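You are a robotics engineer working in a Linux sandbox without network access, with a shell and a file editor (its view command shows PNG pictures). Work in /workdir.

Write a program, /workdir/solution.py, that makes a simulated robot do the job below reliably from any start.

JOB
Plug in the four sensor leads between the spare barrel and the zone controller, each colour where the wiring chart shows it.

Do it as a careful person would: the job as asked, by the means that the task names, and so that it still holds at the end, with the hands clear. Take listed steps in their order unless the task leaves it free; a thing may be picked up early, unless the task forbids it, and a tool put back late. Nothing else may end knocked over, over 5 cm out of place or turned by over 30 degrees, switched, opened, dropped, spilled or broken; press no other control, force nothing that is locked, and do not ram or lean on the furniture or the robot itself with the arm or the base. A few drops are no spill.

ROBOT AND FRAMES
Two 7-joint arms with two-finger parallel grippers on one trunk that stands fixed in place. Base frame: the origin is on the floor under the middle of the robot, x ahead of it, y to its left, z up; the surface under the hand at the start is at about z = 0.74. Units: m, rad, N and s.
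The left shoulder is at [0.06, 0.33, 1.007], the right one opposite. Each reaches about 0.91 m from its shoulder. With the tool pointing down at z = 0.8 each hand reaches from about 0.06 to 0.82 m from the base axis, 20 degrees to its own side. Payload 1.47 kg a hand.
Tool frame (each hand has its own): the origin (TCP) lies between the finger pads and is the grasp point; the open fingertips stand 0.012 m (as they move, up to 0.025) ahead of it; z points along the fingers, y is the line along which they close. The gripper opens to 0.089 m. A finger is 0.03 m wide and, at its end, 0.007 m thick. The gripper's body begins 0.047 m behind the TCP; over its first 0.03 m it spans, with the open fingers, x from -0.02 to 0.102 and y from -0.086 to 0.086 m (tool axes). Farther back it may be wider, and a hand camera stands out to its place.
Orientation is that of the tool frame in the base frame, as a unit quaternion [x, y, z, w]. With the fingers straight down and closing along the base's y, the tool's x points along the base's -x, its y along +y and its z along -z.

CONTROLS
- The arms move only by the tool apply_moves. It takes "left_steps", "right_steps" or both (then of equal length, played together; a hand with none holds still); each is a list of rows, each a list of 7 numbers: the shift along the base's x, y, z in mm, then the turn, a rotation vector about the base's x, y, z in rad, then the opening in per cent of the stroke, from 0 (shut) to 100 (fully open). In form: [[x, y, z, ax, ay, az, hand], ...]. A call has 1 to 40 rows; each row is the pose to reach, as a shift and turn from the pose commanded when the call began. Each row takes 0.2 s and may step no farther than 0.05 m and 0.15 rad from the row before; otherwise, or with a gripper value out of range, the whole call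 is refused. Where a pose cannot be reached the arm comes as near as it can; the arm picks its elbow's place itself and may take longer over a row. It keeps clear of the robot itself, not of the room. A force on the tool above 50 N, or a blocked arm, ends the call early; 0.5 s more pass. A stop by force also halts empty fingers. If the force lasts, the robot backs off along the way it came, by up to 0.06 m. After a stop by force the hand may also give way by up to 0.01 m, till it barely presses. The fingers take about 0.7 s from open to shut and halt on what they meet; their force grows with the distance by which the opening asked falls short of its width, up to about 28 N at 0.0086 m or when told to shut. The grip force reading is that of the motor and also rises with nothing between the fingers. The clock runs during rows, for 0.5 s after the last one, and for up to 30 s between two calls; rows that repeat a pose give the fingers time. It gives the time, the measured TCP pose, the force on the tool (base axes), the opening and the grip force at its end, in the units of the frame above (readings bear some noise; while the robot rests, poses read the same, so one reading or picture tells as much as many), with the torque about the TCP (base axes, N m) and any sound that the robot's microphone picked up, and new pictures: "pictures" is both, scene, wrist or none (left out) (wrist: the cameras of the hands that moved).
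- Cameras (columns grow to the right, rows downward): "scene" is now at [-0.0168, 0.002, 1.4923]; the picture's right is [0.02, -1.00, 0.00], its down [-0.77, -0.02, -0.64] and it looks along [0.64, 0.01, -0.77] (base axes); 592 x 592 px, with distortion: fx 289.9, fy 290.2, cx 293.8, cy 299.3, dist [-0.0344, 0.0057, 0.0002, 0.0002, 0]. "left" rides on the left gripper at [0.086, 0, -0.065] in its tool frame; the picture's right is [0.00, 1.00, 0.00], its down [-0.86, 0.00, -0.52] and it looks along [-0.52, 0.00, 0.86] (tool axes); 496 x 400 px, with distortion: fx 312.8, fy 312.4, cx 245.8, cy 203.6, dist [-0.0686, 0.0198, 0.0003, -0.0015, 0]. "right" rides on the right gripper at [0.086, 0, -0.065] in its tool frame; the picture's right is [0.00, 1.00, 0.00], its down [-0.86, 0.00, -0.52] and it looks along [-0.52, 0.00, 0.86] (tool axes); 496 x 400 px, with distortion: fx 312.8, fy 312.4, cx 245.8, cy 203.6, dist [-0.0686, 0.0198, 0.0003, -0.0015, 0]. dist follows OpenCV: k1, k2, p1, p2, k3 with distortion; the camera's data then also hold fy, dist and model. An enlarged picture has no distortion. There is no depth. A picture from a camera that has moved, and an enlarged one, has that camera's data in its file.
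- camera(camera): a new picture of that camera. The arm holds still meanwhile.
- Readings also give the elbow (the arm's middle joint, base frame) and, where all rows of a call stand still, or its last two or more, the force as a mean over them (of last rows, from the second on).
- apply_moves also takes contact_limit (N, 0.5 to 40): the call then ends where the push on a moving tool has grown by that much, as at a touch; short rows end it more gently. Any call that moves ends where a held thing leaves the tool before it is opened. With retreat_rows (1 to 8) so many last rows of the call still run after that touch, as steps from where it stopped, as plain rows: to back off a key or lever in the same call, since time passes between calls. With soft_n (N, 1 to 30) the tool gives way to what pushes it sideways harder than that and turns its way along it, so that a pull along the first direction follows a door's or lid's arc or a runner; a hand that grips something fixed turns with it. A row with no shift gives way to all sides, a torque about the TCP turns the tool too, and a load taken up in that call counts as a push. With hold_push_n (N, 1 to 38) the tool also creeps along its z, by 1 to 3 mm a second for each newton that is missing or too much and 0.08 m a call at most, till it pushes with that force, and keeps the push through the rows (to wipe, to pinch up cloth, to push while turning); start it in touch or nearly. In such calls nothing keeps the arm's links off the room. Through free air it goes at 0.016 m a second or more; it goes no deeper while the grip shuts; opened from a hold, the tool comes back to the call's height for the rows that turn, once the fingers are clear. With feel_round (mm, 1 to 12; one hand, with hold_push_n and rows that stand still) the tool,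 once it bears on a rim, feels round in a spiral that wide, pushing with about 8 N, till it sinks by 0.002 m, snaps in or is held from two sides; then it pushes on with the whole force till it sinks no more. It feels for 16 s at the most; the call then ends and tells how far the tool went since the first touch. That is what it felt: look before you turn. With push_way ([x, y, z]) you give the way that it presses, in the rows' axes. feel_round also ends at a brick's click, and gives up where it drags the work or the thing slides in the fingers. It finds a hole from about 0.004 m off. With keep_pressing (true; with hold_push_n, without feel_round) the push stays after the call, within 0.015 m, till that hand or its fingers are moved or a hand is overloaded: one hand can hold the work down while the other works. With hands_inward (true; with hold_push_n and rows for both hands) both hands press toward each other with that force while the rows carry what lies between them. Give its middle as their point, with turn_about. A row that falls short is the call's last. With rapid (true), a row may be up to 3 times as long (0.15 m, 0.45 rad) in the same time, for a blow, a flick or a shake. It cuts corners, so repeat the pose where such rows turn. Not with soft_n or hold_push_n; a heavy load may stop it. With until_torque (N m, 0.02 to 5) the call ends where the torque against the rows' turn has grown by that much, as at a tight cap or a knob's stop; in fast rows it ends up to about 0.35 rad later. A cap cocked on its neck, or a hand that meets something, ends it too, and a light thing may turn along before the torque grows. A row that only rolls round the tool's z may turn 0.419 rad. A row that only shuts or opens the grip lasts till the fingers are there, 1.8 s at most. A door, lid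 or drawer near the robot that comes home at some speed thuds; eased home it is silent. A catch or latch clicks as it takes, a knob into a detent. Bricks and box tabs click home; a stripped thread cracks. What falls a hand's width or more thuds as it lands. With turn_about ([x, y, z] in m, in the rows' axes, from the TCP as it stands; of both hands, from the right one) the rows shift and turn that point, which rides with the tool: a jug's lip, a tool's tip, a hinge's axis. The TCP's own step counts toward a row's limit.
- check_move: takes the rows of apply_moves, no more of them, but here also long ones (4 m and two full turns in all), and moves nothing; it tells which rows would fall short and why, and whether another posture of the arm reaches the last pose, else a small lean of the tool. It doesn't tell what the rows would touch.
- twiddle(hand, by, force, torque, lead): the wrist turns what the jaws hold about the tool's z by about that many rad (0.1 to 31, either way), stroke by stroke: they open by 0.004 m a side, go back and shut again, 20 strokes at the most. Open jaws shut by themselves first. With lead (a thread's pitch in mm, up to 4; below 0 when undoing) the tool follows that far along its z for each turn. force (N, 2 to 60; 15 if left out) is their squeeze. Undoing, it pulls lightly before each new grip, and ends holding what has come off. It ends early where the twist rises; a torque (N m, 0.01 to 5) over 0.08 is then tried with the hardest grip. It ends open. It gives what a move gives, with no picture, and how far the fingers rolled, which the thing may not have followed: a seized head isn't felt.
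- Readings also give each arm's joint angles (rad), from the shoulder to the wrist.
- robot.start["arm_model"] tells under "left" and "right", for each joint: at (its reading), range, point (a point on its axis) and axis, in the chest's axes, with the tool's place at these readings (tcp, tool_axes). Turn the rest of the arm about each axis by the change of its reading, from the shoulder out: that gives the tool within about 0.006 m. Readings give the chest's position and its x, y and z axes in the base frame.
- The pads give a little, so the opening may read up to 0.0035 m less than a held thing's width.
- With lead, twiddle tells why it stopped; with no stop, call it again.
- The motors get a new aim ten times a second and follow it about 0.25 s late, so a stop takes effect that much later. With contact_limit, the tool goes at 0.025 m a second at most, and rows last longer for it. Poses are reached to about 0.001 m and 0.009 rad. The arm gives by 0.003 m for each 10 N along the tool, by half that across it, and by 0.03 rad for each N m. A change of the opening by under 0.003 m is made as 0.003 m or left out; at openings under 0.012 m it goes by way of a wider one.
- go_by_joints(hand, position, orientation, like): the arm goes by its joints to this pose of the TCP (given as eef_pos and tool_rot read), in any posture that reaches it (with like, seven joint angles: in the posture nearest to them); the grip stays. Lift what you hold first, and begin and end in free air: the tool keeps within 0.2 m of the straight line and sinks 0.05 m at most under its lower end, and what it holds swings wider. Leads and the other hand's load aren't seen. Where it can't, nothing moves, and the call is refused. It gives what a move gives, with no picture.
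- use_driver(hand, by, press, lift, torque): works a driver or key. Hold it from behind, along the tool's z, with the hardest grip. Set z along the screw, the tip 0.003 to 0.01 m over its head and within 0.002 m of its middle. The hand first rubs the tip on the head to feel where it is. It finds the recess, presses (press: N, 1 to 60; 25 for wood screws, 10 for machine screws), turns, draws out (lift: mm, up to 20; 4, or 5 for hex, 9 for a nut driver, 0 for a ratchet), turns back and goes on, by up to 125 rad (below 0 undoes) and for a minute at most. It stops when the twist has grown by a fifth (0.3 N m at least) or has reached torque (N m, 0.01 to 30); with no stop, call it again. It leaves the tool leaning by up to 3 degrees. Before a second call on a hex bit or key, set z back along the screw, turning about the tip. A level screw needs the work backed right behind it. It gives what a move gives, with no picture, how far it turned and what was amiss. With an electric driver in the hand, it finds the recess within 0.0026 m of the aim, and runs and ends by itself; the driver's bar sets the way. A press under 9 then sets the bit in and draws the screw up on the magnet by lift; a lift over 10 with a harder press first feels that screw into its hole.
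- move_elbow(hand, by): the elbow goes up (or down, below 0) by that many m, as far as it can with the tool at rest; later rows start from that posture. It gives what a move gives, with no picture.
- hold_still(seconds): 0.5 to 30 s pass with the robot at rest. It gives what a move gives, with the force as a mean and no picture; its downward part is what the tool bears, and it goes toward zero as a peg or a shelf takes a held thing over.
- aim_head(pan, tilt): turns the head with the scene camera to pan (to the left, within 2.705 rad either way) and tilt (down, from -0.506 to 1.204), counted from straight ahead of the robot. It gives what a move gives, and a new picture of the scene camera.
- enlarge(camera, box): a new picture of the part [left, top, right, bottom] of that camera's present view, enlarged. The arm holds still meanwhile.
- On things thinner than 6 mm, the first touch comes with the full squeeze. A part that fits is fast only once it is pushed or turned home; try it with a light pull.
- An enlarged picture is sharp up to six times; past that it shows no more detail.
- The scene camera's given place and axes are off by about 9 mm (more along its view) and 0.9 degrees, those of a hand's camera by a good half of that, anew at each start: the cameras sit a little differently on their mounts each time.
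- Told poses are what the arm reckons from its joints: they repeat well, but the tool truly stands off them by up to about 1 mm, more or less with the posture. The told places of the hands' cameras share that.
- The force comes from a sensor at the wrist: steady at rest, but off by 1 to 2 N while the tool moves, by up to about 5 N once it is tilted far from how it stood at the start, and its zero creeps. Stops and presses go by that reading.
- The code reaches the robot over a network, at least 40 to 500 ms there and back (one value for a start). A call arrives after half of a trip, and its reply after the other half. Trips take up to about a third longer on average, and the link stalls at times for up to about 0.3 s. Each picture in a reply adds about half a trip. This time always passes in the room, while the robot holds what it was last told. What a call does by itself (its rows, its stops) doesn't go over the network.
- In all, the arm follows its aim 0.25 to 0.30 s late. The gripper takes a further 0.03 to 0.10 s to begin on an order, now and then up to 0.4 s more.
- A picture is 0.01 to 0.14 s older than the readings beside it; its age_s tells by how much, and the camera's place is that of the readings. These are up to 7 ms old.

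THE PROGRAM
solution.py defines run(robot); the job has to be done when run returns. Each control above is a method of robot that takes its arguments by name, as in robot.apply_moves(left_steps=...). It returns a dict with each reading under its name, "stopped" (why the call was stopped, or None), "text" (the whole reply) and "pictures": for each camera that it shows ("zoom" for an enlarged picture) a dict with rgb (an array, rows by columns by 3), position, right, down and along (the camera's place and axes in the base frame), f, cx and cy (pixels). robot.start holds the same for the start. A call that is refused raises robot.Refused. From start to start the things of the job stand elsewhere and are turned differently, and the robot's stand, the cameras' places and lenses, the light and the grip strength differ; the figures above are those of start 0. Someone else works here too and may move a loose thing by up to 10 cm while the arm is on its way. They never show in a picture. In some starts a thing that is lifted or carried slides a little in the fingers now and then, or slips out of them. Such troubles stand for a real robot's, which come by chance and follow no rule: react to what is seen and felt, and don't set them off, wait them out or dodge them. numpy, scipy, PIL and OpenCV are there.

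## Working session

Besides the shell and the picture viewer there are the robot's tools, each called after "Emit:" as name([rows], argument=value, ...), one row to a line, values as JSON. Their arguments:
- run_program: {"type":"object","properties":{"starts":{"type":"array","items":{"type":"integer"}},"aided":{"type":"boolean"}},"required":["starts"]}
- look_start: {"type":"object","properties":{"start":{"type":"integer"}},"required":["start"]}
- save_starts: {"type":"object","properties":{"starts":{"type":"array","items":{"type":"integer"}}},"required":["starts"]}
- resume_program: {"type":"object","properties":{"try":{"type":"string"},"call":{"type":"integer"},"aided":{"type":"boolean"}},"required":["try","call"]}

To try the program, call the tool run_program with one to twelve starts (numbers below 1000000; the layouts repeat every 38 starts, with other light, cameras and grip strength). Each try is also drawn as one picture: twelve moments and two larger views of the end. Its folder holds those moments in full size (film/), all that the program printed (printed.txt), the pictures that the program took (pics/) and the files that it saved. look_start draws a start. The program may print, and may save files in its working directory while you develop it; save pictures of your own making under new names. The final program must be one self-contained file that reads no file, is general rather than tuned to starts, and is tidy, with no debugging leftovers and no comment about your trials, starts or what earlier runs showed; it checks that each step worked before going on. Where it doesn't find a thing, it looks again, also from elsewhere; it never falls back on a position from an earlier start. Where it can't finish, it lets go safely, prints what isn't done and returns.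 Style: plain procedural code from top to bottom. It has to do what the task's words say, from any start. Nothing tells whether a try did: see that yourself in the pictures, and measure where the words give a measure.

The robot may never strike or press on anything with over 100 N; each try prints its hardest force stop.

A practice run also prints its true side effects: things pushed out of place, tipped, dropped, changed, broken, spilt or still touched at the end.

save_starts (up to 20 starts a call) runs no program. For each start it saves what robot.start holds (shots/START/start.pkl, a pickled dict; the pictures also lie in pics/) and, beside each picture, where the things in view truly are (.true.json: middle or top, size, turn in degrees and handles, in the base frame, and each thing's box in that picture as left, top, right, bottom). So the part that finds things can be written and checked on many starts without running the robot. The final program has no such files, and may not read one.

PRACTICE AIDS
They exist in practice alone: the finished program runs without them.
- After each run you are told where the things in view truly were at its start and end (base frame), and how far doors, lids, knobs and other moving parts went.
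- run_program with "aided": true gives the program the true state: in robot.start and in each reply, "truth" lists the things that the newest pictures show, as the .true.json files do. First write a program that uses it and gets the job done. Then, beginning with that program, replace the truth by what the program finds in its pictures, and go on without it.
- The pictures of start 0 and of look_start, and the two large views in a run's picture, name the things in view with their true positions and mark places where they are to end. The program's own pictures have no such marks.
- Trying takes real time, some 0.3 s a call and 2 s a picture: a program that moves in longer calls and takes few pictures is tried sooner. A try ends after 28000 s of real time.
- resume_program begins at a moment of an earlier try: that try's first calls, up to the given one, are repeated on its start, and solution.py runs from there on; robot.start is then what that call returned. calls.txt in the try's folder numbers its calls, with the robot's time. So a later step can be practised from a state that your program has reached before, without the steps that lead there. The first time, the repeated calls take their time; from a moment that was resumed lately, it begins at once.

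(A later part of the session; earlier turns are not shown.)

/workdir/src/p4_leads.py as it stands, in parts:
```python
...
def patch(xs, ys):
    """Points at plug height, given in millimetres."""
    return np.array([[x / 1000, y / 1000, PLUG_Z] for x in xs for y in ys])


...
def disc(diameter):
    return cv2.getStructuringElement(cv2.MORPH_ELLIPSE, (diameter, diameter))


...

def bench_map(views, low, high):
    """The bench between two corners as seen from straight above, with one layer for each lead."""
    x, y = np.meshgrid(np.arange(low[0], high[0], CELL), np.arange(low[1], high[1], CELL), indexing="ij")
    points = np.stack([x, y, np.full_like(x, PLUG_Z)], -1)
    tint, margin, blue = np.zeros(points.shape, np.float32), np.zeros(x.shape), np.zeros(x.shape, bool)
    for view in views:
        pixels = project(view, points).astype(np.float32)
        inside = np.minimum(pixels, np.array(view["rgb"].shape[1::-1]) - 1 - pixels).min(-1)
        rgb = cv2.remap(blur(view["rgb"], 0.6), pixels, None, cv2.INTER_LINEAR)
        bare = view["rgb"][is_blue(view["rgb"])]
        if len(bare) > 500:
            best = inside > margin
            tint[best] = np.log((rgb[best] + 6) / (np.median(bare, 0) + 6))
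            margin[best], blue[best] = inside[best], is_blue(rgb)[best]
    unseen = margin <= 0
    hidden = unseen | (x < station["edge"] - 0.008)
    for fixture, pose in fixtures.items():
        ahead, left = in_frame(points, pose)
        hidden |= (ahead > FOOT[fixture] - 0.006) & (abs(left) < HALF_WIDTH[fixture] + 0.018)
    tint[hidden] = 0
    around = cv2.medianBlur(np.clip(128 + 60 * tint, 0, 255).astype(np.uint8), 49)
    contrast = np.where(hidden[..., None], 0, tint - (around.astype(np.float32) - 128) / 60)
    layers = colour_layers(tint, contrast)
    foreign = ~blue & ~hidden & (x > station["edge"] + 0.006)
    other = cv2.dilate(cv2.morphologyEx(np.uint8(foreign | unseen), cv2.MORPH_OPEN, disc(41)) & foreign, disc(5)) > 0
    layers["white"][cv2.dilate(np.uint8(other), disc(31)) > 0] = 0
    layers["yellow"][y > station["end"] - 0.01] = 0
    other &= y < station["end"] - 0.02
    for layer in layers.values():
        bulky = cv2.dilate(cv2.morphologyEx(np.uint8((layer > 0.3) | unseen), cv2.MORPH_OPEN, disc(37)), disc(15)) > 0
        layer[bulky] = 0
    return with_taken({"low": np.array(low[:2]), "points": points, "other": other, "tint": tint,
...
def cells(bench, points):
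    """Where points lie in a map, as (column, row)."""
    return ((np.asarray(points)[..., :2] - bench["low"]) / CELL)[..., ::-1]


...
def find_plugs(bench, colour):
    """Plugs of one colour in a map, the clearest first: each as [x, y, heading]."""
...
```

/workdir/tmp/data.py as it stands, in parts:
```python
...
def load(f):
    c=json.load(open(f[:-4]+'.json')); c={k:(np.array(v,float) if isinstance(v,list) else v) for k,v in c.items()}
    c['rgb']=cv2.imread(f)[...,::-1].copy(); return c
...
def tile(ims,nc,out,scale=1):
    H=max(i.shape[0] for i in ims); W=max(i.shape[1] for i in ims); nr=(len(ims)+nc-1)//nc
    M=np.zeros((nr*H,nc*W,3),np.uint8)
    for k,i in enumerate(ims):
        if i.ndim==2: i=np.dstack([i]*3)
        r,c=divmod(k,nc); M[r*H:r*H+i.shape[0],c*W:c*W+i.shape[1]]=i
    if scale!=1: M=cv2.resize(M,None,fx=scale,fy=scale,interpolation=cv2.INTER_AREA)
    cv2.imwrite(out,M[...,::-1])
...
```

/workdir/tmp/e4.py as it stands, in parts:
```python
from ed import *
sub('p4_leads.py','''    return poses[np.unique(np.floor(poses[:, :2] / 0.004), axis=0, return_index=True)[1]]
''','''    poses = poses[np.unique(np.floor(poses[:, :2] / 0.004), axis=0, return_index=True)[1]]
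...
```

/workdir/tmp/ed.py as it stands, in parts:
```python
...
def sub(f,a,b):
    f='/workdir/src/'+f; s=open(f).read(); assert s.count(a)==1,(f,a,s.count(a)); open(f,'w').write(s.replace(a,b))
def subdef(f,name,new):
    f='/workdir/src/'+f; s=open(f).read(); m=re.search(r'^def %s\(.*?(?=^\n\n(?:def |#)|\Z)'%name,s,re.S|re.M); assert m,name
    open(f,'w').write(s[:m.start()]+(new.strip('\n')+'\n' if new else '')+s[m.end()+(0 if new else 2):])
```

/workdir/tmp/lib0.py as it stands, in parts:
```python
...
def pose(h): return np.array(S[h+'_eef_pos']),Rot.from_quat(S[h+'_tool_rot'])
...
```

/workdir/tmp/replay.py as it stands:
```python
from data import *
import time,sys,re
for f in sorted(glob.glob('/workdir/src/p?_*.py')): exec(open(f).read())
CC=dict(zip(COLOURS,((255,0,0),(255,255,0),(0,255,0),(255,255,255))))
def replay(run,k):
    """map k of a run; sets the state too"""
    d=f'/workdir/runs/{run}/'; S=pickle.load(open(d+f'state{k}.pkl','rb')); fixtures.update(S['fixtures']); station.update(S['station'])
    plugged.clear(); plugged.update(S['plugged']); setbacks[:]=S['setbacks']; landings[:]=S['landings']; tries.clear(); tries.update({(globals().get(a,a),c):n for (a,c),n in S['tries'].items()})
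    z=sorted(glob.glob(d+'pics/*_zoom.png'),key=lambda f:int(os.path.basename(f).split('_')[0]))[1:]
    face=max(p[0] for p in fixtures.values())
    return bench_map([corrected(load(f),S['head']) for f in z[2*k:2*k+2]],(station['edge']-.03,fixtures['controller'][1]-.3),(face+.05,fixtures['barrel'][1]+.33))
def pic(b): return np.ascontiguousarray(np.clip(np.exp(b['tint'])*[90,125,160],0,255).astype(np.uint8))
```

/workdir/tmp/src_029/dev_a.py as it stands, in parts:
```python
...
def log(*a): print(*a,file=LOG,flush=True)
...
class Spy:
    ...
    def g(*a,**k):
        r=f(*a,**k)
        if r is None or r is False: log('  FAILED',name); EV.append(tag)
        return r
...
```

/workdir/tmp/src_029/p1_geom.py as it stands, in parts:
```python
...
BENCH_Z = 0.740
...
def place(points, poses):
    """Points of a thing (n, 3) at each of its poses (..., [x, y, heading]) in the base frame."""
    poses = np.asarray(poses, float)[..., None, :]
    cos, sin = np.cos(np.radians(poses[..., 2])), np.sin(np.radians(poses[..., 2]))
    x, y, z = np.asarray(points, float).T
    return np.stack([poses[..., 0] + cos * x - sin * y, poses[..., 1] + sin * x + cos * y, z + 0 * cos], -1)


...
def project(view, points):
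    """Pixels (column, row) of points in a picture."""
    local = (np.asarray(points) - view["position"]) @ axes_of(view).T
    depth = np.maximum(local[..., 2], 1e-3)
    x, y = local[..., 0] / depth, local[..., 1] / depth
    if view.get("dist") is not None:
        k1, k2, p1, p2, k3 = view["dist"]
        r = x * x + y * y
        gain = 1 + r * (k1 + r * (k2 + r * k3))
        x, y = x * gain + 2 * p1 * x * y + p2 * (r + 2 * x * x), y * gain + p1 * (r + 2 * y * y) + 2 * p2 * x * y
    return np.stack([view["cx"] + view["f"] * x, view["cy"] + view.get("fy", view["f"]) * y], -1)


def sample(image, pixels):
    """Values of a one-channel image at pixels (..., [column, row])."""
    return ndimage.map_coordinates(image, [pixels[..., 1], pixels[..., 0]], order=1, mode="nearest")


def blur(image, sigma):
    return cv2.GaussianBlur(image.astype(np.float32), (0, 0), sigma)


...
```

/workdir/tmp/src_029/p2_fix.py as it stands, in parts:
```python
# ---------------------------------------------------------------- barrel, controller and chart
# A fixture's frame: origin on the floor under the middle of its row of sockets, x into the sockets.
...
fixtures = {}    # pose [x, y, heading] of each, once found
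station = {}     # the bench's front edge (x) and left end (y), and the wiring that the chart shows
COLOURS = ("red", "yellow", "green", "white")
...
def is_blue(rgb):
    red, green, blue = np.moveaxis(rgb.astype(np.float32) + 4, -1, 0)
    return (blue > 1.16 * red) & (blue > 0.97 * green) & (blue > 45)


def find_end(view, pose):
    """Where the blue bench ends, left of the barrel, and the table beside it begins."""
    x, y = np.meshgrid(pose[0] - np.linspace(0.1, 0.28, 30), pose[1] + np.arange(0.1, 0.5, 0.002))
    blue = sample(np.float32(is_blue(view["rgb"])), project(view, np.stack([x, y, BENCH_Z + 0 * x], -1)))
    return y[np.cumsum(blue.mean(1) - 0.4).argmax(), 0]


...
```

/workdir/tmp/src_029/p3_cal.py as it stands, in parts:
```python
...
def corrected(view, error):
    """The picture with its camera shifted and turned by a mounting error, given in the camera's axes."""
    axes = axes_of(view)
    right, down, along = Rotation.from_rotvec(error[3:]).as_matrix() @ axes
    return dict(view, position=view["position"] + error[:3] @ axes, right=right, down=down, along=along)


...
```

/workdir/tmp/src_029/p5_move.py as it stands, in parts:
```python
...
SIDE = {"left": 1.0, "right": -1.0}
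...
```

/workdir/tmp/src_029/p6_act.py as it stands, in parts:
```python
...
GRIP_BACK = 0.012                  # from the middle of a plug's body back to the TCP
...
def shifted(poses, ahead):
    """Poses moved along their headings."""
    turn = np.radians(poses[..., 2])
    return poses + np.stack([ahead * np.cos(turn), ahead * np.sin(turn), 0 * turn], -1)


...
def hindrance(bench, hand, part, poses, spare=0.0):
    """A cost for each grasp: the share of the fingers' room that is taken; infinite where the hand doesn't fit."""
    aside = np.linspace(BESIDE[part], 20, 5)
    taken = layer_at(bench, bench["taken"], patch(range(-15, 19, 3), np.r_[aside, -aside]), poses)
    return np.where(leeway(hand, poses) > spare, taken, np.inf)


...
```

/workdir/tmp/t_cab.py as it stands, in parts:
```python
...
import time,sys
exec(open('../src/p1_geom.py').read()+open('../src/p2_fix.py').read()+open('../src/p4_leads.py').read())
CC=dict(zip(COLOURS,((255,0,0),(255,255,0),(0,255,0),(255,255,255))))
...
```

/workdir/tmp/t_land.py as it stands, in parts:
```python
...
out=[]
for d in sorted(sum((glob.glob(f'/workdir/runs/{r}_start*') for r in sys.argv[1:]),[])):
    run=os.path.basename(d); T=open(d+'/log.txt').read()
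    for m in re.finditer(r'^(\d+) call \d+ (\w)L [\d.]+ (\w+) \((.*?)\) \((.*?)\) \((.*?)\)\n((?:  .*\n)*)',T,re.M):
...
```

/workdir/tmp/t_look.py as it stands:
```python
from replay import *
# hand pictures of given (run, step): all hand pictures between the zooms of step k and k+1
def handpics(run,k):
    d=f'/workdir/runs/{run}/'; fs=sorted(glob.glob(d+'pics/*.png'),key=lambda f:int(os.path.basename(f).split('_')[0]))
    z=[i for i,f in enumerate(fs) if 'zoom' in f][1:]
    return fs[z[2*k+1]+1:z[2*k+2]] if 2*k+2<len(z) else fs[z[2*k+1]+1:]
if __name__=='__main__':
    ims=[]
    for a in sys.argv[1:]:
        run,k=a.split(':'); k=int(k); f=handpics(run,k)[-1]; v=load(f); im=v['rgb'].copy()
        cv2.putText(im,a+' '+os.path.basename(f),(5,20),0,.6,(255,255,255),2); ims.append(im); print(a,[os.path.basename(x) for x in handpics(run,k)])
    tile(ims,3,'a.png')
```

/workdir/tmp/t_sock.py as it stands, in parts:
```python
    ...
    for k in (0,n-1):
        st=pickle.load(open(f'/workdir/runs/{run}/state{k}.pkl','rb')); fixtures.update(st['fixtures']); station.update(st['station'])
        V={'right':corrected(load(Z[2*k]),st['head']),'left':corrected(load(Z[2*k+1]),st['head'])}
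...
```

```bash
cd /workdir/tmp; cat > t_look2.py <<'EOF'
from t_look import *
ims=[]
for a in sys.argv[1:]:
    run,k,col=a.split(':'); k=int(k); replay(run,k); S=pickle.load(open(f'/workdir/runs/{run}/state{k}.pkl','rb'))
    f=handpics(run,k)[-1]; h='left' if 'left' in f else 'right'; v=corrected(load(f),S['errors'][h])
    c=v['position'][:2]+0.09*v['along'][:2]/np.linalg.norm(v['along'][:2])
    b=bench_map([v],c-.16,c+.16); pl=find_plugs(b,col); print(a,os.path.basename(f),pl.round(3),hindrance(b,h,'plug',shifted(pl,-GRIP_BACK)))
    ims+= [v['rgb']]+[cv2.resize(x[::-1,::-1],(496,400)) for x in (pic(b),np.uint8(255*np.dstack([b[col],b['other'],b['taken']])))]
tile(ims,3,'a.png')
EOF
python t_look2.py 030_start47:3:white 030_start47:4:white 030_start47:6:white 030_start41:3:red
```

```text
030_start47:3:white 221_left.png [] []
030_start47:4:white 239_left.png [[ 4.01e-01 -6.50e-02  6.80e+01]] [0.]
030_start47:6:white 283_left.png [] []
030_start41:3:red 157_right.png [[  0.387   0.258 -49.   ]] [inf]
```

View /workdir/tmp/a.png

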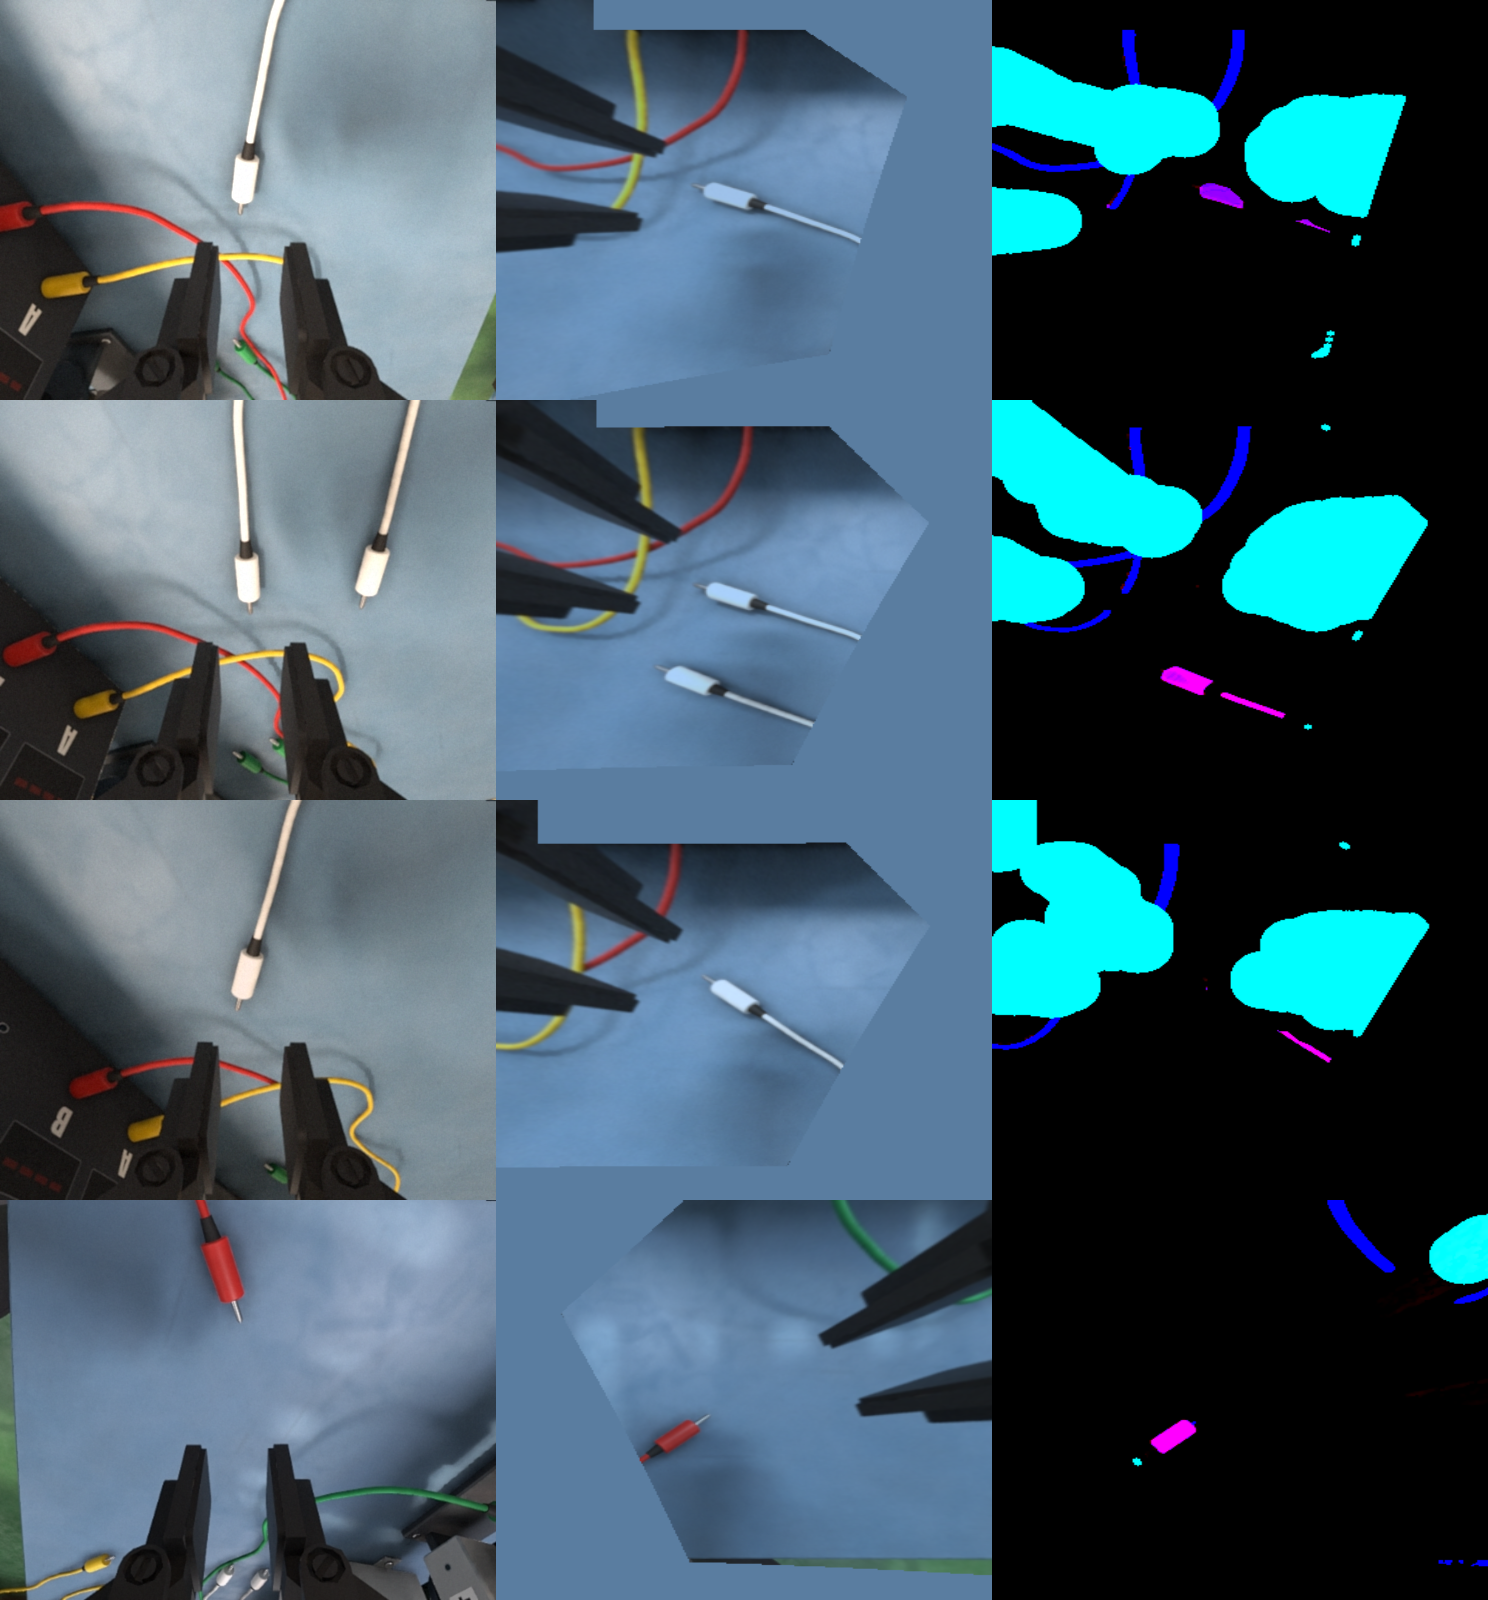

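```bash
cd /workdir/tmp; cat > t_cast.py <<'EOF'
from t_look import *
seen=set(); rows=[]
for d in sorted(glob.glob('/workdir/runs/030_start*')+glob.glob('/workdir/runs/029_start*')+glob.glob('/workdir/runs/02[4-8]_start*')+glob.glob('/workdir/runs/00[89]_start*'),reverse=True):
    s=d.split('start')[1]
    if s in seen: continue
    seen.add(s); fs=sorted(glob.glob(d+'/pics/*.png'),key=lambda f:int(os.path.basename(f).split('_')[0])); o=[]
    for cam in ('left','right','zoom'):
        c=[f for f in fs if cam in os.path.basename(f)]
        if len(c)<2: continue
        im=cv2.imread(c[0 if cam!='zoom' else 1])[...,::-1].astype(np.float32); im=blur(im,2)+4
        r=np.log(im[...,2]/im[...,0]); g=np.log(im[...,2]/im[...,1]); ok=im[...,2]>45
        top=np.percentile(r[ok],90); m=ok&(r>top-.3)
        fing=np.median(r[330:380,60:100]) if cam!='zoom' else 0
        o.append('%s p90 %.2f med %.2f g %.2f B %3.0f fing %5.2f'%(cam[0],top,np.median(r[m]),np.median(g[m]),np.median(im[...,2][m]),fing))
    print('%3s'%s,' | '.join(o))
EOF
python t_cast.py
```

```text
 53 l p90 0.30 med 0.27 g 0.11 B 185 fing -0.19 | r p90 0.32 med 0.30 g 0.11 B 210 fing -0.07 | z p90 0.32 med 0.28 g 0.10 B 193 fing  0.00
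 52 l p90 0.39 med 0.36 g 0.14 B 196 fing -0.08 | r p90 0.40 med 0.37 g 0.14 B 186 fing  0.02 | z p90 0.35 med 0.30 g 0.13 B 173 fing  0.00
 51 l p90 0.28 med 0.25 g 0.11 B 168 fing -0.24 | r p90 0.27 med 0.24 g 0.11 B 176 fing -0.13 | z p90 0.22 med 0.18 g 0.08 B 176 fing  0.00
 50 l p90 0.41 med 0.38 g 0.16 B 209 fing -0.00 | r p90 0.34 med 0.31 g 0.13 B 187 fing -0.05 | z p90 0.38 med 0.34 g 0.14 B 196 fing  0.00
 48 l p90 0.34 med 0.33 g 0.11 B 139 fing -0.20 | r p90 0.27 med 0.25 g 0.08 B 151 fing -0.15 | z p90 0.37 med 0.34 g 0.12 B 149 fing  0.00
 47 l p90 0.15 med 0.13 g 0.05 B 185 fing -0.37 | r p90 0.34 med 0.32 g 0.11 B 219 fing -0.09 | z p90 0.33 med 0.30 g 0.11 B 162 fing  0.00
 46 l p90 0.35 med 0.33 g 0.14 B 156 fing -0.18 | r p90 0.32 med 0.29 g 0.11 B 179 fing -0.09 | z p90 0.35 med 0.31 g 0.13 B 175 fing  0.00
 44 l p90 0.25 med 0.22 g 0.09 B 141 fing -0.28 | r p90 0.24 med 0.21 g 0.09 B 178 fing -0.20 | z p90 0.25 med 0.21 g 0.08 B 162 fing  0.00
 42 l p90 0.28 med 0.26 g 0.12 B 162 fing -0.18 | r p90 0.37 med 0.34 g 0.14 B 197 fing -0.01 | z p90 0.26 med 0.22 g 0.12 B 182 fing  0.00
 41 l p90 0.44 med 0.41 g 0.20 B 173 fing -0.17 | r p90 0.37 med 0.35 g 0.17 B 187 fing -0.03 | z p90 0.37 med 0.33 g 0.15 B 153 fing  0.00
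 40 l p90 0.39 med 0.36 g 0.14 B 181 fing  0.01 | r p90 0.30 med 0.27 g 0.10 B 185 fing -0.13 | z p90 0.26 med 0.22 g 0.09 B 174 fing  0.00
 39 l p90 0.42 med 0.39 g 0.15 B 189 fing -0.08 | r p90 0.33 med 0.30 g 0.12 B 193 fing -0.07 | z p90 0.44 med 0.39 g 0.16 B 184 fing  0.00
  7 l p90 0.26 med 0.23 g 0.06 B 155 fing -0.18 | r p90 0.32 med 0.30 g 0.12 B 193 fing -0.07 | z p90 0.35 med 0.32 g 0.11 B 154 fing  0.00
  5 l p90 0.25 med 0.23 g 0.08 B 161 fing -0.25 | r p90 0.20 med 0.17 g 0.05 B 158 fing -0.20 | z p90 0.27 med 0.22 g 0.08 B 175 fing  0.00
 34 l p90 0.38 med 0.35 g 0.14 B 193 fing -0.07 | r p90 0.43 med 0.40 g 0.14 B 208 fing  0.04 | z p90 0.40 med 0.35 g 0.14 B 187 fing  0.00
 31 l p90 0.32 med 0.27 g 0.10 B 143 fing -0.20 | r p90 0.31 med 0.28 g 0.11 B 192 fing -0.08 | z p90 0.31 med 0.27 g 0.11 B 158 fing  0.00
 29 l p90 0.32 med 0.30 g 0.12 B 182 fing -0.15 | r p90 0.45 med 0.42 g 0.17 B 202 fing  0.09 | z p90 0.37 med 0.31 g 0.14 B 168 fing  0.00
 28 l p90 0.29 med 0.27 g 0.09 B 169 fing -0.22 | r p90 0.39 med 0.36 g 0.13 B 196 fing  0.01 | z p90 0.27 med 0.23 g 0.08 B 157 fing  0.00
 27 l p90 0.37 med 0.34 g 0.14 B 158 fing -0.07 | r p90 0.39 med 0.36 g 0.14 B 182 fing -0.01 | z p90 0.32 med 0.28 g 0.11 B 173 fing  0.00
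 22 l p90 0.30 med 0.28 g 0.11 B 172 fing -0.18 | r p90 0.30 med 0.27 g 0.12 B 170 fing -0.09 | z p90 0.28 med 0.23 g 0.10 B 171 fing  0.00
 17 l p90 0.49 med 0.47 g 0.25 B 191 fing  0.01 | r p90 0.36 med 0.33 g 0.13 B 178 fing -0.05 | z p90 0.36 med 0.33 g 0.13 B 164 fing  0.00
 16 l p90 0.29 med 0.27 g 0.10 B 170 fing -0.15 | r p90 0.33 med 0.31 g 0.12 B 201 fing -0.06 | z p90 0.32 med 0.28 g 0.08 B 190 fing  0.00
 11 l p90 0.30 med 0.28 g 0.09 B 193 fing -0.13 | r p90 0.30 med 0.28 g 0.10 B 189 fing -0.08 | z p90 0.29 med 0.26 g 0.09 B 165 fing  0.00
  0 l p90 0.37 med 0.35 g 0.15 B 189 fing -0.13 | r p90 0.32 med 0.30 g 0.13 B 191 fing -0.06 | z p90 0.38 med 0.33 g 0.13 B 163 fing  0.00
  4 l p90 0.29 med 0.27 g 0.11 B 142 fing -0.26 | r p90 0.28 med 0.25 g 0.11 B 152 fing -0.13 | z p90 0.34 med 0.29 g 0.14 B 166 fing  0.00
 24 l p90 0.35 med 0.32 g 0.13 B 157 fing -0.10 | r p90 0.39 med 0.35 g 0.15 B 137 fing -0.08 | z p90 0.39 med 0.37 g 0.16 B 160 fing  0.00
  2 l p90 0.45 med 0.43 g 0.17 B 169 fing -0.03 | r p90 0.45 med 0.42 g 0.18 B 205 fing  0.05 | z p90 0.49 med 0.45 g 0.18 B 200 fing  0.00
 13 
 30 l p90 0.39 med 0.37 g 0.18 B 141 fing -0.08 | r p90 0.37 med 0.34 g 0.15 B 162 fing -0.03 | z p90 0.39 med 0.35 g 0.15 B 161 fing  0.00
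 14 l p90 0.41 med 0.38 g 0.15 B 159 fing -0.07 | r p90 0.29 med 0.25 g 0.11 B 156 fing -0.14 | z p90 0.38 med 0.34 g 0.14 B 186 fing  0.00
 23 l p90 0.40 med 0.38 g 0.15 B 183 fing -0.01 | r p90 0.29 med 0.26 g 0.11 B 172 fing -0.15 | z p90 0.37 med 0.32 g 0.14 B 154 fing  0.00
 21 l p90 0.31 med 0.29 g 0.13 B 145 fing -0.12 | r p90 0.30 med 0.27 g 0.12 B 168 fing -0.11 | z p90 0.37 med 0.33 g 0.15 B 157 fing  0.00
 20 l p90 0.27 med 0.25 g 0.10 B 158 fing -0.28 | r p90 0.30 med 0.27 g 0.12 B 200 fing -0.12 | z p90 0.30 med 0.26 g 0.10 B 165 fing  0.00
 19 l p90 0.26 med 0.23 g 0.08 B 172 fing -0.21 | r p90 0.28 med 0.26 g 0.09 B 188 fing -0.21 | z p90 0.29 med 0.25 g 0.11 B 161 fing  0.00
 18 l p90 0.31 med 0.29 g 0.10 B 189 fing -0.15 | r p90 0.29 med 0.26 g 0.12 B 216 fing -0.10 | z p90 0.35 med 0.31 g 0.12 B 204 fing  0.00
 15 l p90 0.41 med 0.39 g 0.17 B 186 fing -0.00 | r p90 0.36 med 0.34 g 0.16 B 184 fing -0.07 | z p90 0.48 med 0.44 g 0.19 B 174 fing  0.00
 12 l p90 0.37 med 0.33 g 0.14 B 186 fing -0.05 | r p90 0.32 med 0.29 g 0.12 B 174 fing -0.12 | z p90 0.30 med 0.26 g 0.10 B 182 fing  0.00
  9 l p90 0.34 med 0.31 g 0.13 B 184 fing -0.18 | r p90 0.39 med 0.36 g 0.16 B 192 fing  0.02 | z p90 0.34 med 0.29 g 0.13 B 170 fing  0.00
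  8 l p90 0.31 med 0.28 g 0.12 B 174 fing -0.14 | r p90 0.35 med 0.32 g 0.15 B 191 fing -0.07 | z p90 0.38 med 0.34 g 0.14 B 188 fing  0.00
  6 l p90 0.35 med 0.33 g 0.14 B 155 fing -0.08 | r p90 0.24 med 0.22 g 0.08 B 165 fing -0.15 | z p90 0.25 med 0.21 g 0.08 B 156 fing  0.00
  3 l p90 0.30 med 0.28 g 0.12 B 147 fing -0.16 | r p90 0.23 med 0.21 g 0.09 B 151 fing -0.20 | z p90 0.30 med 0.28 g 0.12 B 135 fing  0.00
 10 l p90 0.35 med 0.32 g 0.13 B 200 fing -0.09 | r p90 0.38 med 0.34 g 0.15 B 217 fing  0.00 | z p90 0.34 med 0.29 g 0.10 B 171 fing  0.00
  1 l p90 0.45 med 0.42 g 0.16 B 188 fing -0.04 | r p90 0.39 med 0.36 g 0.15 B 175 fing -0.02 | z p90 0.42 med 0.38 g 0.15 B 169 fing  0.00
```

```bash
cd /workdir/tmp; cp -r ../src src_030; cat ed.py; grep -n "is_blue" ../src/*.py; python - <<'EOF'
from ed import *
subdef('p2_fix.py','is_blue','''def blueness(rgb):
    return np.log((rgb[..., 2] + 4.0) / (rgb[..., 0] + 4.0))
''')
subdef('p2_fix.py','find_end','''def find_end(view, pose):
    """Where the blue bench ends, left of the barrel, and the table beside it begins."""
    x, y = np.meshgrid(pose[0] - np.linspace(0.1, 0.28, 30), pose[1] + np.arange(0.0, 0.5, 0.002))
    blue = np.median(sample(blueness(view["rgb"]), project(view, np.stack([x, y, BENCH_Z + 0 * x], -1))), 1)
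    return y[np.cumsum(blue - np.median(blue[:50]) + 0.2).argmax(), 0]
''')
sub('p4_leads.py','''def bench_map(views, low, high):''','''def bench_colour(view):
    """The colour that the bench has in this picture, where it is the bluest large thing."""
    rgb = blur(view["rgb"], 2.0)
    lit = rgb[rgb[..., 2] > 45]
    return np.median(lit[blueness(lit) > np.percentile(blueness(lit), 95) - 0.2], 0)


def bench_map(views, low, high):''')
sub('p4_leads.py','''        bare = view["rgb"][is_blue(view["rgb"])]
        if len(bare) > 500:
            best = inside > margin
            tint[best] = np.log((rgb[best] + 6) / (np.median(bare, 0) + 6))
            margin[best], blue[best] = inside[best], is_blue(rgb)[best]
''','''        best = inside > margin
        tint[best] = np.log((rgb[best] + 6) / (bench_colour(view) + 6))
        margin[best], lit[best] = inside[best], rgb[best][:, 2] > 41
''')
sub('p4_leads.py','tint, margin, blue = np.zeros','tint, margin, lit = np.zeros')
sub('p4_leads.py','''    foreign = ~blue & ~hidden''','''    blue = lit & (tint[..., 2] - tint[..., :2].max(-1) > -0.17)
    foreign = ~blue & ~hidden''')
EOF
cat > t_cmp.py <<'EOF'
# compare old and new maps on survey pictures and hand pictures
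from t_look import *
OLD={}
for f in sorted(glob.glob('/workdir/tmp/src_030/p?_*.py')): exec(open(f).read(),OLD)
OLD['fixtures']=fixtures; OLD['station']=station
for d in sorted(sum((glob.glob(f'/workdir/runs/{r}_start*') for r in sys.argv[1:]),[])):
    run=os.path.basename(d); S=pickle.load(open(d+'/state0.pkl','rb')); b=replay(run,0)
    fs=sorted(glob.glob(d+'/pics/*.png'),key=lambda f:int(os.path.basename(f).split('_')[0]))
    wide=corrected(load([f for f in fs if 'scene' in f][-1]),S['head'])
    z=[f for f in fs if 'zoom' in f][1:3]; face=max(p[0] for p in fixtures.values())
    o=OLD['bench_map']([corrected(load(f),S['head']) for f in z],(station['edge']-.03,fixtures['controller'][1]-.3),(face+.05,fixtures['barrel'][1]+.33))
    print(run,'end %.3f %.3f'%(station['end'],find_end(wide,fixtures['barrel'])),'other',o['other'].sum(),b['other'].sum(),'plugs',[len(OLD['find_plugs'](o,c)) for c in COLOURS],[len(find_plugs(b,c)) for c in COLOURS],flush=True)
EOF
python t_cmp.py 029 030; python t_look2.py 030_start47:3:white 030_start47:4:white 030_start47:6:white 030_start41:3:red
```

```text
import re
def sub(f,a,b):
    f='/workdir/src/'+f; s=open(f).read(); assert s.count(a)==1,(f,a,s.count(a)); open(f,'w').write(s.replace(a,b))
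def subdef(f,name,new):
    f='/workdir/src/'+f; s=open(f).read(); m=re.search(r'^def %s\(.*?(?=^\n\n(?:def |#)|\Z)'%name,s,re.S|re.M); assert m,name
    open(f,'w').write(s[:m.start()]+(new.strip('\n')+'\n' if new else '')+s[m.end()+(0 if new else 2):])
../src/p2_fix.py:75:def is_blue(rgb):
../src/p2_fix.py:83:    blue = sample(np.float32(is_blue(view["rgb"])), project(view, np.stack([x, y, BENCH_Z + 0 * x], -1)))
../src/p4_leads.py:48:        bare = view["rgb"][is_blue(view["rgb"])]
../src/p4_leads.py:52:            margin[best], blue[best] = inside[best], is_blue(rgb)[best]
029_start0 end 0.379 0.377 other 9185 9194 plugs [2, 2, 2, 2] [2, 2, 2, 2]
029_start11 end 0.316 0.318 other 10217 10159 plugs [2, 2, 2, 2] [2, 2, 2, 2]
029_start16 end 0.377 0.377 other 9350 9333 plugs [2, 2, 2, 2] [2, 2, 2, 2]
029_start17 end 0.375 0.375 other 9210 9217 plugs [2, 2, 2, 2] [2, 2, 2, 2]
029_start22 end 0.321 0.323 other 9896 9680 plugs [2, 2, 2, 2] [2, 2, 2, 2]
029_start27 end 0.326 0.326 other 9795 9741 plugs [2, 2, 2, 2] [2, 2, 2, 2]
029_start28 end 0.327 0.329 other 9804 9690 plugs [2, 2, 2, 2] [2, 2, 2, 2]
029_start29 end 0.428 0.427 other 10173 10202 plugs [2, 2, 2, 2] [2, 2, 2, 2]
029_start31 end 0.369 0.370 other 10336 10303 plugs [2, 2, 2, 2] [2, 2, 2, 2]
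029_start34 end 0.380 0.378 other 9070 9619 plugs [2, 2, 2, 2] [2, 2, 2, 2]
029_start5 end 0.379 0.379 other 9110 8911 plugs [2, 2, 2, 2] [2, 2, 2, 2]
029_start7 end 0.274 0.273 other 9969 9978 plugs [2, 2, 2, 3] [2, 2, 2, 3]
030_start39 end 0.324 0.322 other 9240 9715 plugs [2, 2, 2, 2] [2, 2, 2, 2]
030_start40 end 0.331 0.331 other 10179 9944 plugs [2, 2, 2, 2] [2, 2, 2, 2]
030_start41 end 0.421 0.421 other 9658 9721 plugs [2, 2, 2, 2] [2, 2, 2, 2]
030_start42 end 0.373 0.374 other 10038 9868 plugs [2, 2, 2, 2] [2, 2, 2, 2]
030_start44 end 0.471 0.473 other 9556 9133 plugs [2, 2, 2, 2] [2, 2, 2, 2]
030_start46 end 0.425 0.424 other 10608 10608 plugs [2, 2, 2, 3] [2, 2, 2, 3]
030_start47 end 0.375 0.374 other 9536 9509 plugs [2, 2, 2, 2] [2, 2, 2, 2]
030_start48 end 0.371 0.368 other 10076 10144 plugs [2, 2, 2, 2] [2, 2, 2, 2]
030_start50 end 0.382 0.380 other 9643 9663 plugs [2, 2, 2, 2] [2, 2, 2, 2]
030_start51 end 0.317 0.321 other 11086 8708 plugs [2, 2, 2, 0] [2, 2, 2, 1]
030_start52 end 0.424 0.423 other 9697 9659 plugs [2, 2, 2, 2] [2, 2, 2, 2]
030_start53 end 0.369 0.369 other 10227 10175 plugs [2, 2, 2, 2] [2, 2, 2, 2]
030_start47:3:white 221_left.png [] []
030_start47:4:white 239_left.png [[ 4.01e-01 -6.50e-02  6.80e+01]] [0.]
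030_start47:6:white 283_left.png [[ 0.483 -0.13  46.   ]] [0.]
030_start41:3:red 157_right.png [[  0.387   0.258 -49.   ]] [inf]
```

```bash
cd /workdir/tmp; cat > t_look3.py <<'EOF'
from t_look import *
ims=[]
for a in sys.argv[1:]:
    run,k,col=a.split(':')[:3]; k=int(k); b=replay(run,k); S=pickle.load(open(f'/workdir/runs/{run}/state{k}.pkl','rb'))
    if a.count(':')==2:
        f=handpics(run,k)[-1]; h='left' if 'left' in f else 'right'; v=corrected(load(f),S['errors'][h])
        c=v['position'][:2]+0.09*v['along'][:2]/np.linalg.norm(v['along'][:2])
        b=bench_map([v],c-.12,c+.12)
    else:
        c=np.array(eval(a.split(':')[3])); q=cells(b,c).astype(int); s=np.s_[max(q[1]-120,0):q[1]+120,max(q[0]-120,0):q[0]+120]
        print(find_plugs(b,col)); b={k:(v[s] if v.ndim>1 else b['points'][s][0,0,:2]) for k,v in b.items()}
    print(a,find_plugs(b,col).round(3))
    tint=b['tint']; around = cv2.medianBlur(np.clip(128 + 60 * tint, 0, 255).astype(np.uint8), 49); con=tint-(around.astype(np.float32)-128)/60
    ims+= [cv2.resize(x[::-1,::-1],(330,330)) for x in (pic(b),np.uint8(255*np.dstack([b[col],b['other'],b['taken']])),np.uint8(np.clip(255*(con[...,0]-.15)/.3,0,255))[...,None].repeat(3,2),np.uint8(np.clip(255*(con[...,0]-con[...,2]-.08)/.12,0,255))[...,None].repeat(3,2))]
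tile(ims,4,'a.png')
EOF
python t_look3.py 030_start47:3:white 030_start47:4:white 030_start51:0:white:.45,-.15
```

```text
030_start47:3:white []
030_start47:4:white [[ 4.01e-01 -6.50e-02  6.80e+01]]
[[ 0.4835 -0.151  71.    ]]
030_start51:0:white:.45,-.15 [[ 0.484 -0.151 71.   ]]
```

View /workdir/tmp/a.png

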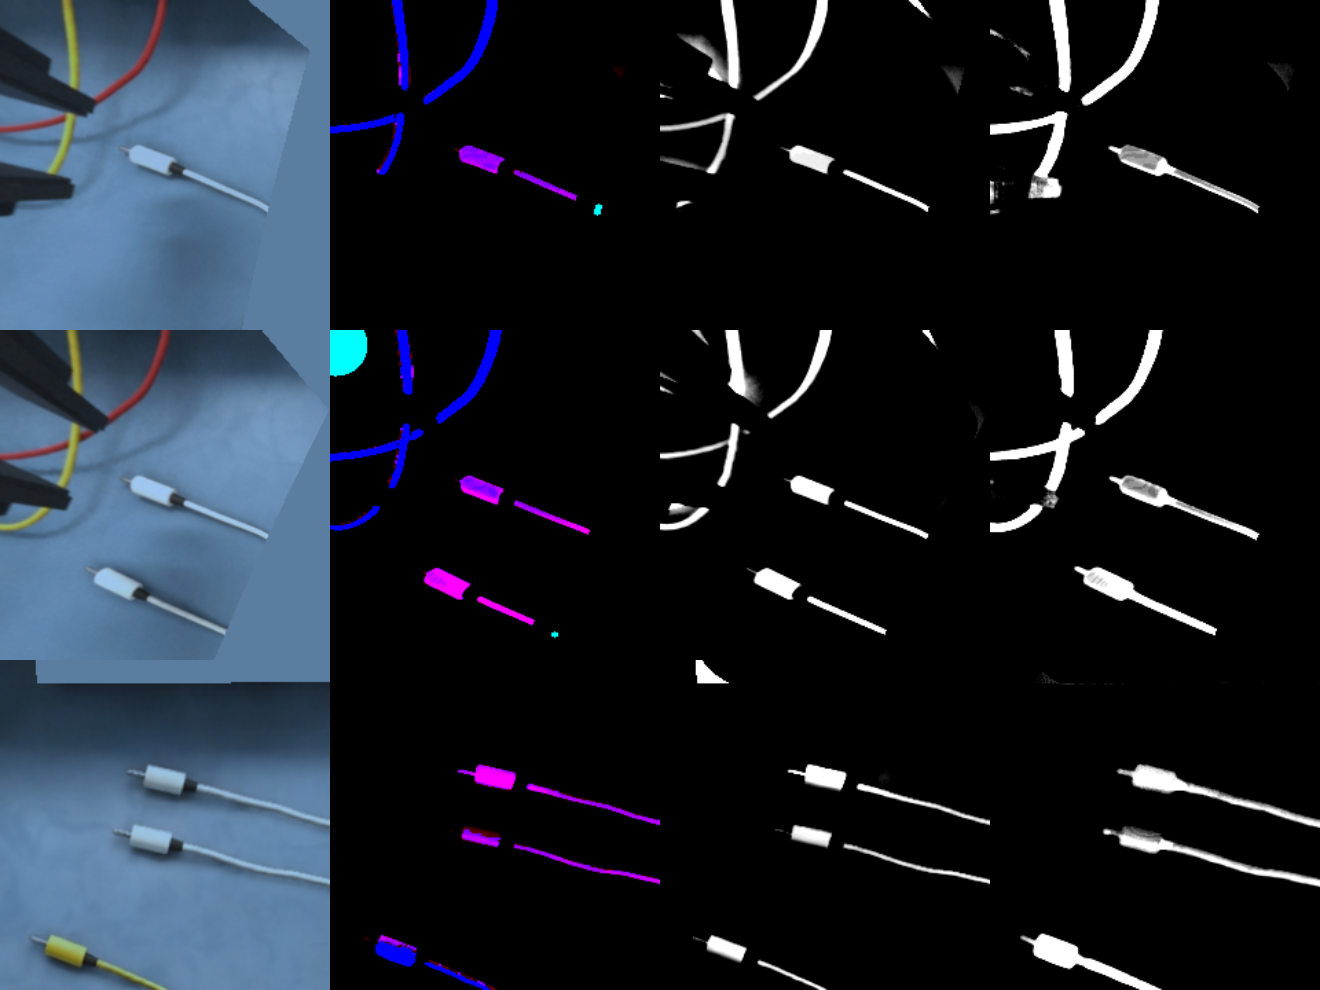

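```bash
cd /workdir/tmp; cat > t_white.py <<'EOF'
from t_look import *
P=[];N=[]
def con(b):
    t=b['tint']; a=cv2.medianBlur(np.clip(128 + 60 * t, 0, 255).astype(np.uint8), 49); return t-(a.astype(np.float32)-128)/60
def feats(b,name,kind):
    c=con(b); R,D=c[...,0],c[...,0]-c[...,2]
    for p in find_plugs(b,'white')[:2]:
        q=cells(b,place(patch(range(-10,11,2),range(-4,5,2)),p)); P.append((name,kind,*np.percentile(sample(R,q),[20,50]),*np.percentile(sample(D,q),[20,50])))
    seen=cv2.erode(np.uint8(abs(b['tint']).sum(-1)>0),disc(5))>0
    lead=np.any([b[k]>.5 for k in COLOURS]+[b['other']],0)|(b['dark']>.9)&(b['tint'][...,0]<-1.2)
    free=seen&~(cv2.dilate(np.uint8(lead),disc(31))>0)&(b['points'][...,1]<station['end']-.01)&(b['points'][...,0]>station['edge']+.005)
    N.append((name,kind,R[free][::3],D[free][::3]))
for d in sorted(sum((glob.glob(f'/workdir/runs/{r}_start*') for r in sys.argv[1:]),[])):
    run=os.path.basename(d); T=open(d+'/log.txt').read(); S=pickle.load(open(d+'/state0.pkl','rb'))
    for m in re.finditer(r'^(\d+) call \d+ w([LC])',T,re.M):
        k=int(m[1]); b=replay(run,k); feats(b,run,'z')
        if m[2]=='C':
            hp=handpics(run,k)
            for h in SIDE:
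                for f in [f for f in hp if h in os.path.basename(f)][-1:]:
                    v=corrected(load(f),S['errors'][h]); c=v['position'][:2]+0.09*v['along'][:2]/np.linalg.norm(v['along'][:2])
                    feats(bench_map([v],c-.12,c+.12),run,h[0])
pickle.dump((P,N),open('white.pkl','wb'))
im=np.zeros((600,1000,3),np.uint8)
f=lambda R,D:(np.clip(np.int32((R+.1)*700),0,999),np.clip(np.int32(599-(D+.1)*800),0,599))
H=np.zeros((600,1000))
for n,k,R,D in N: x,y=f(R,D); np.add.at(H,(y,x),1)
im[...,2]=im[...,1]=np.clip(np.log1p(H)*90,0,255)
for n,k,R2,R5,D2,D5 in P:
    x,y=f(R2,D2); cv2.circle(im,(int(x),int(y)),4,(255,0,0) if k=='z' else (255,255,0),-1)
for r in np.arange(0,1.3,.1): x,y=f(r,0); cv2.line(im,(int(x),0),(int(x),599),(70,70,70)); cv2.putText(im,'%.1f'%r,(int(x),595),0,.5,(255,255,255))
for r in np.arange(0,.65,.05): x,y=f(0,r); cv2.line(im,(0,int(y)),(999,int(y)),(70,70,70)); cv2.putText(im,'%.2f'%r,(0,int(y)),0,.5,(255,255,255))
cv2.imwrite('a.png',im[...,::-1])
EOF
python t_white.py 029 030
```

```text
(no output)
```

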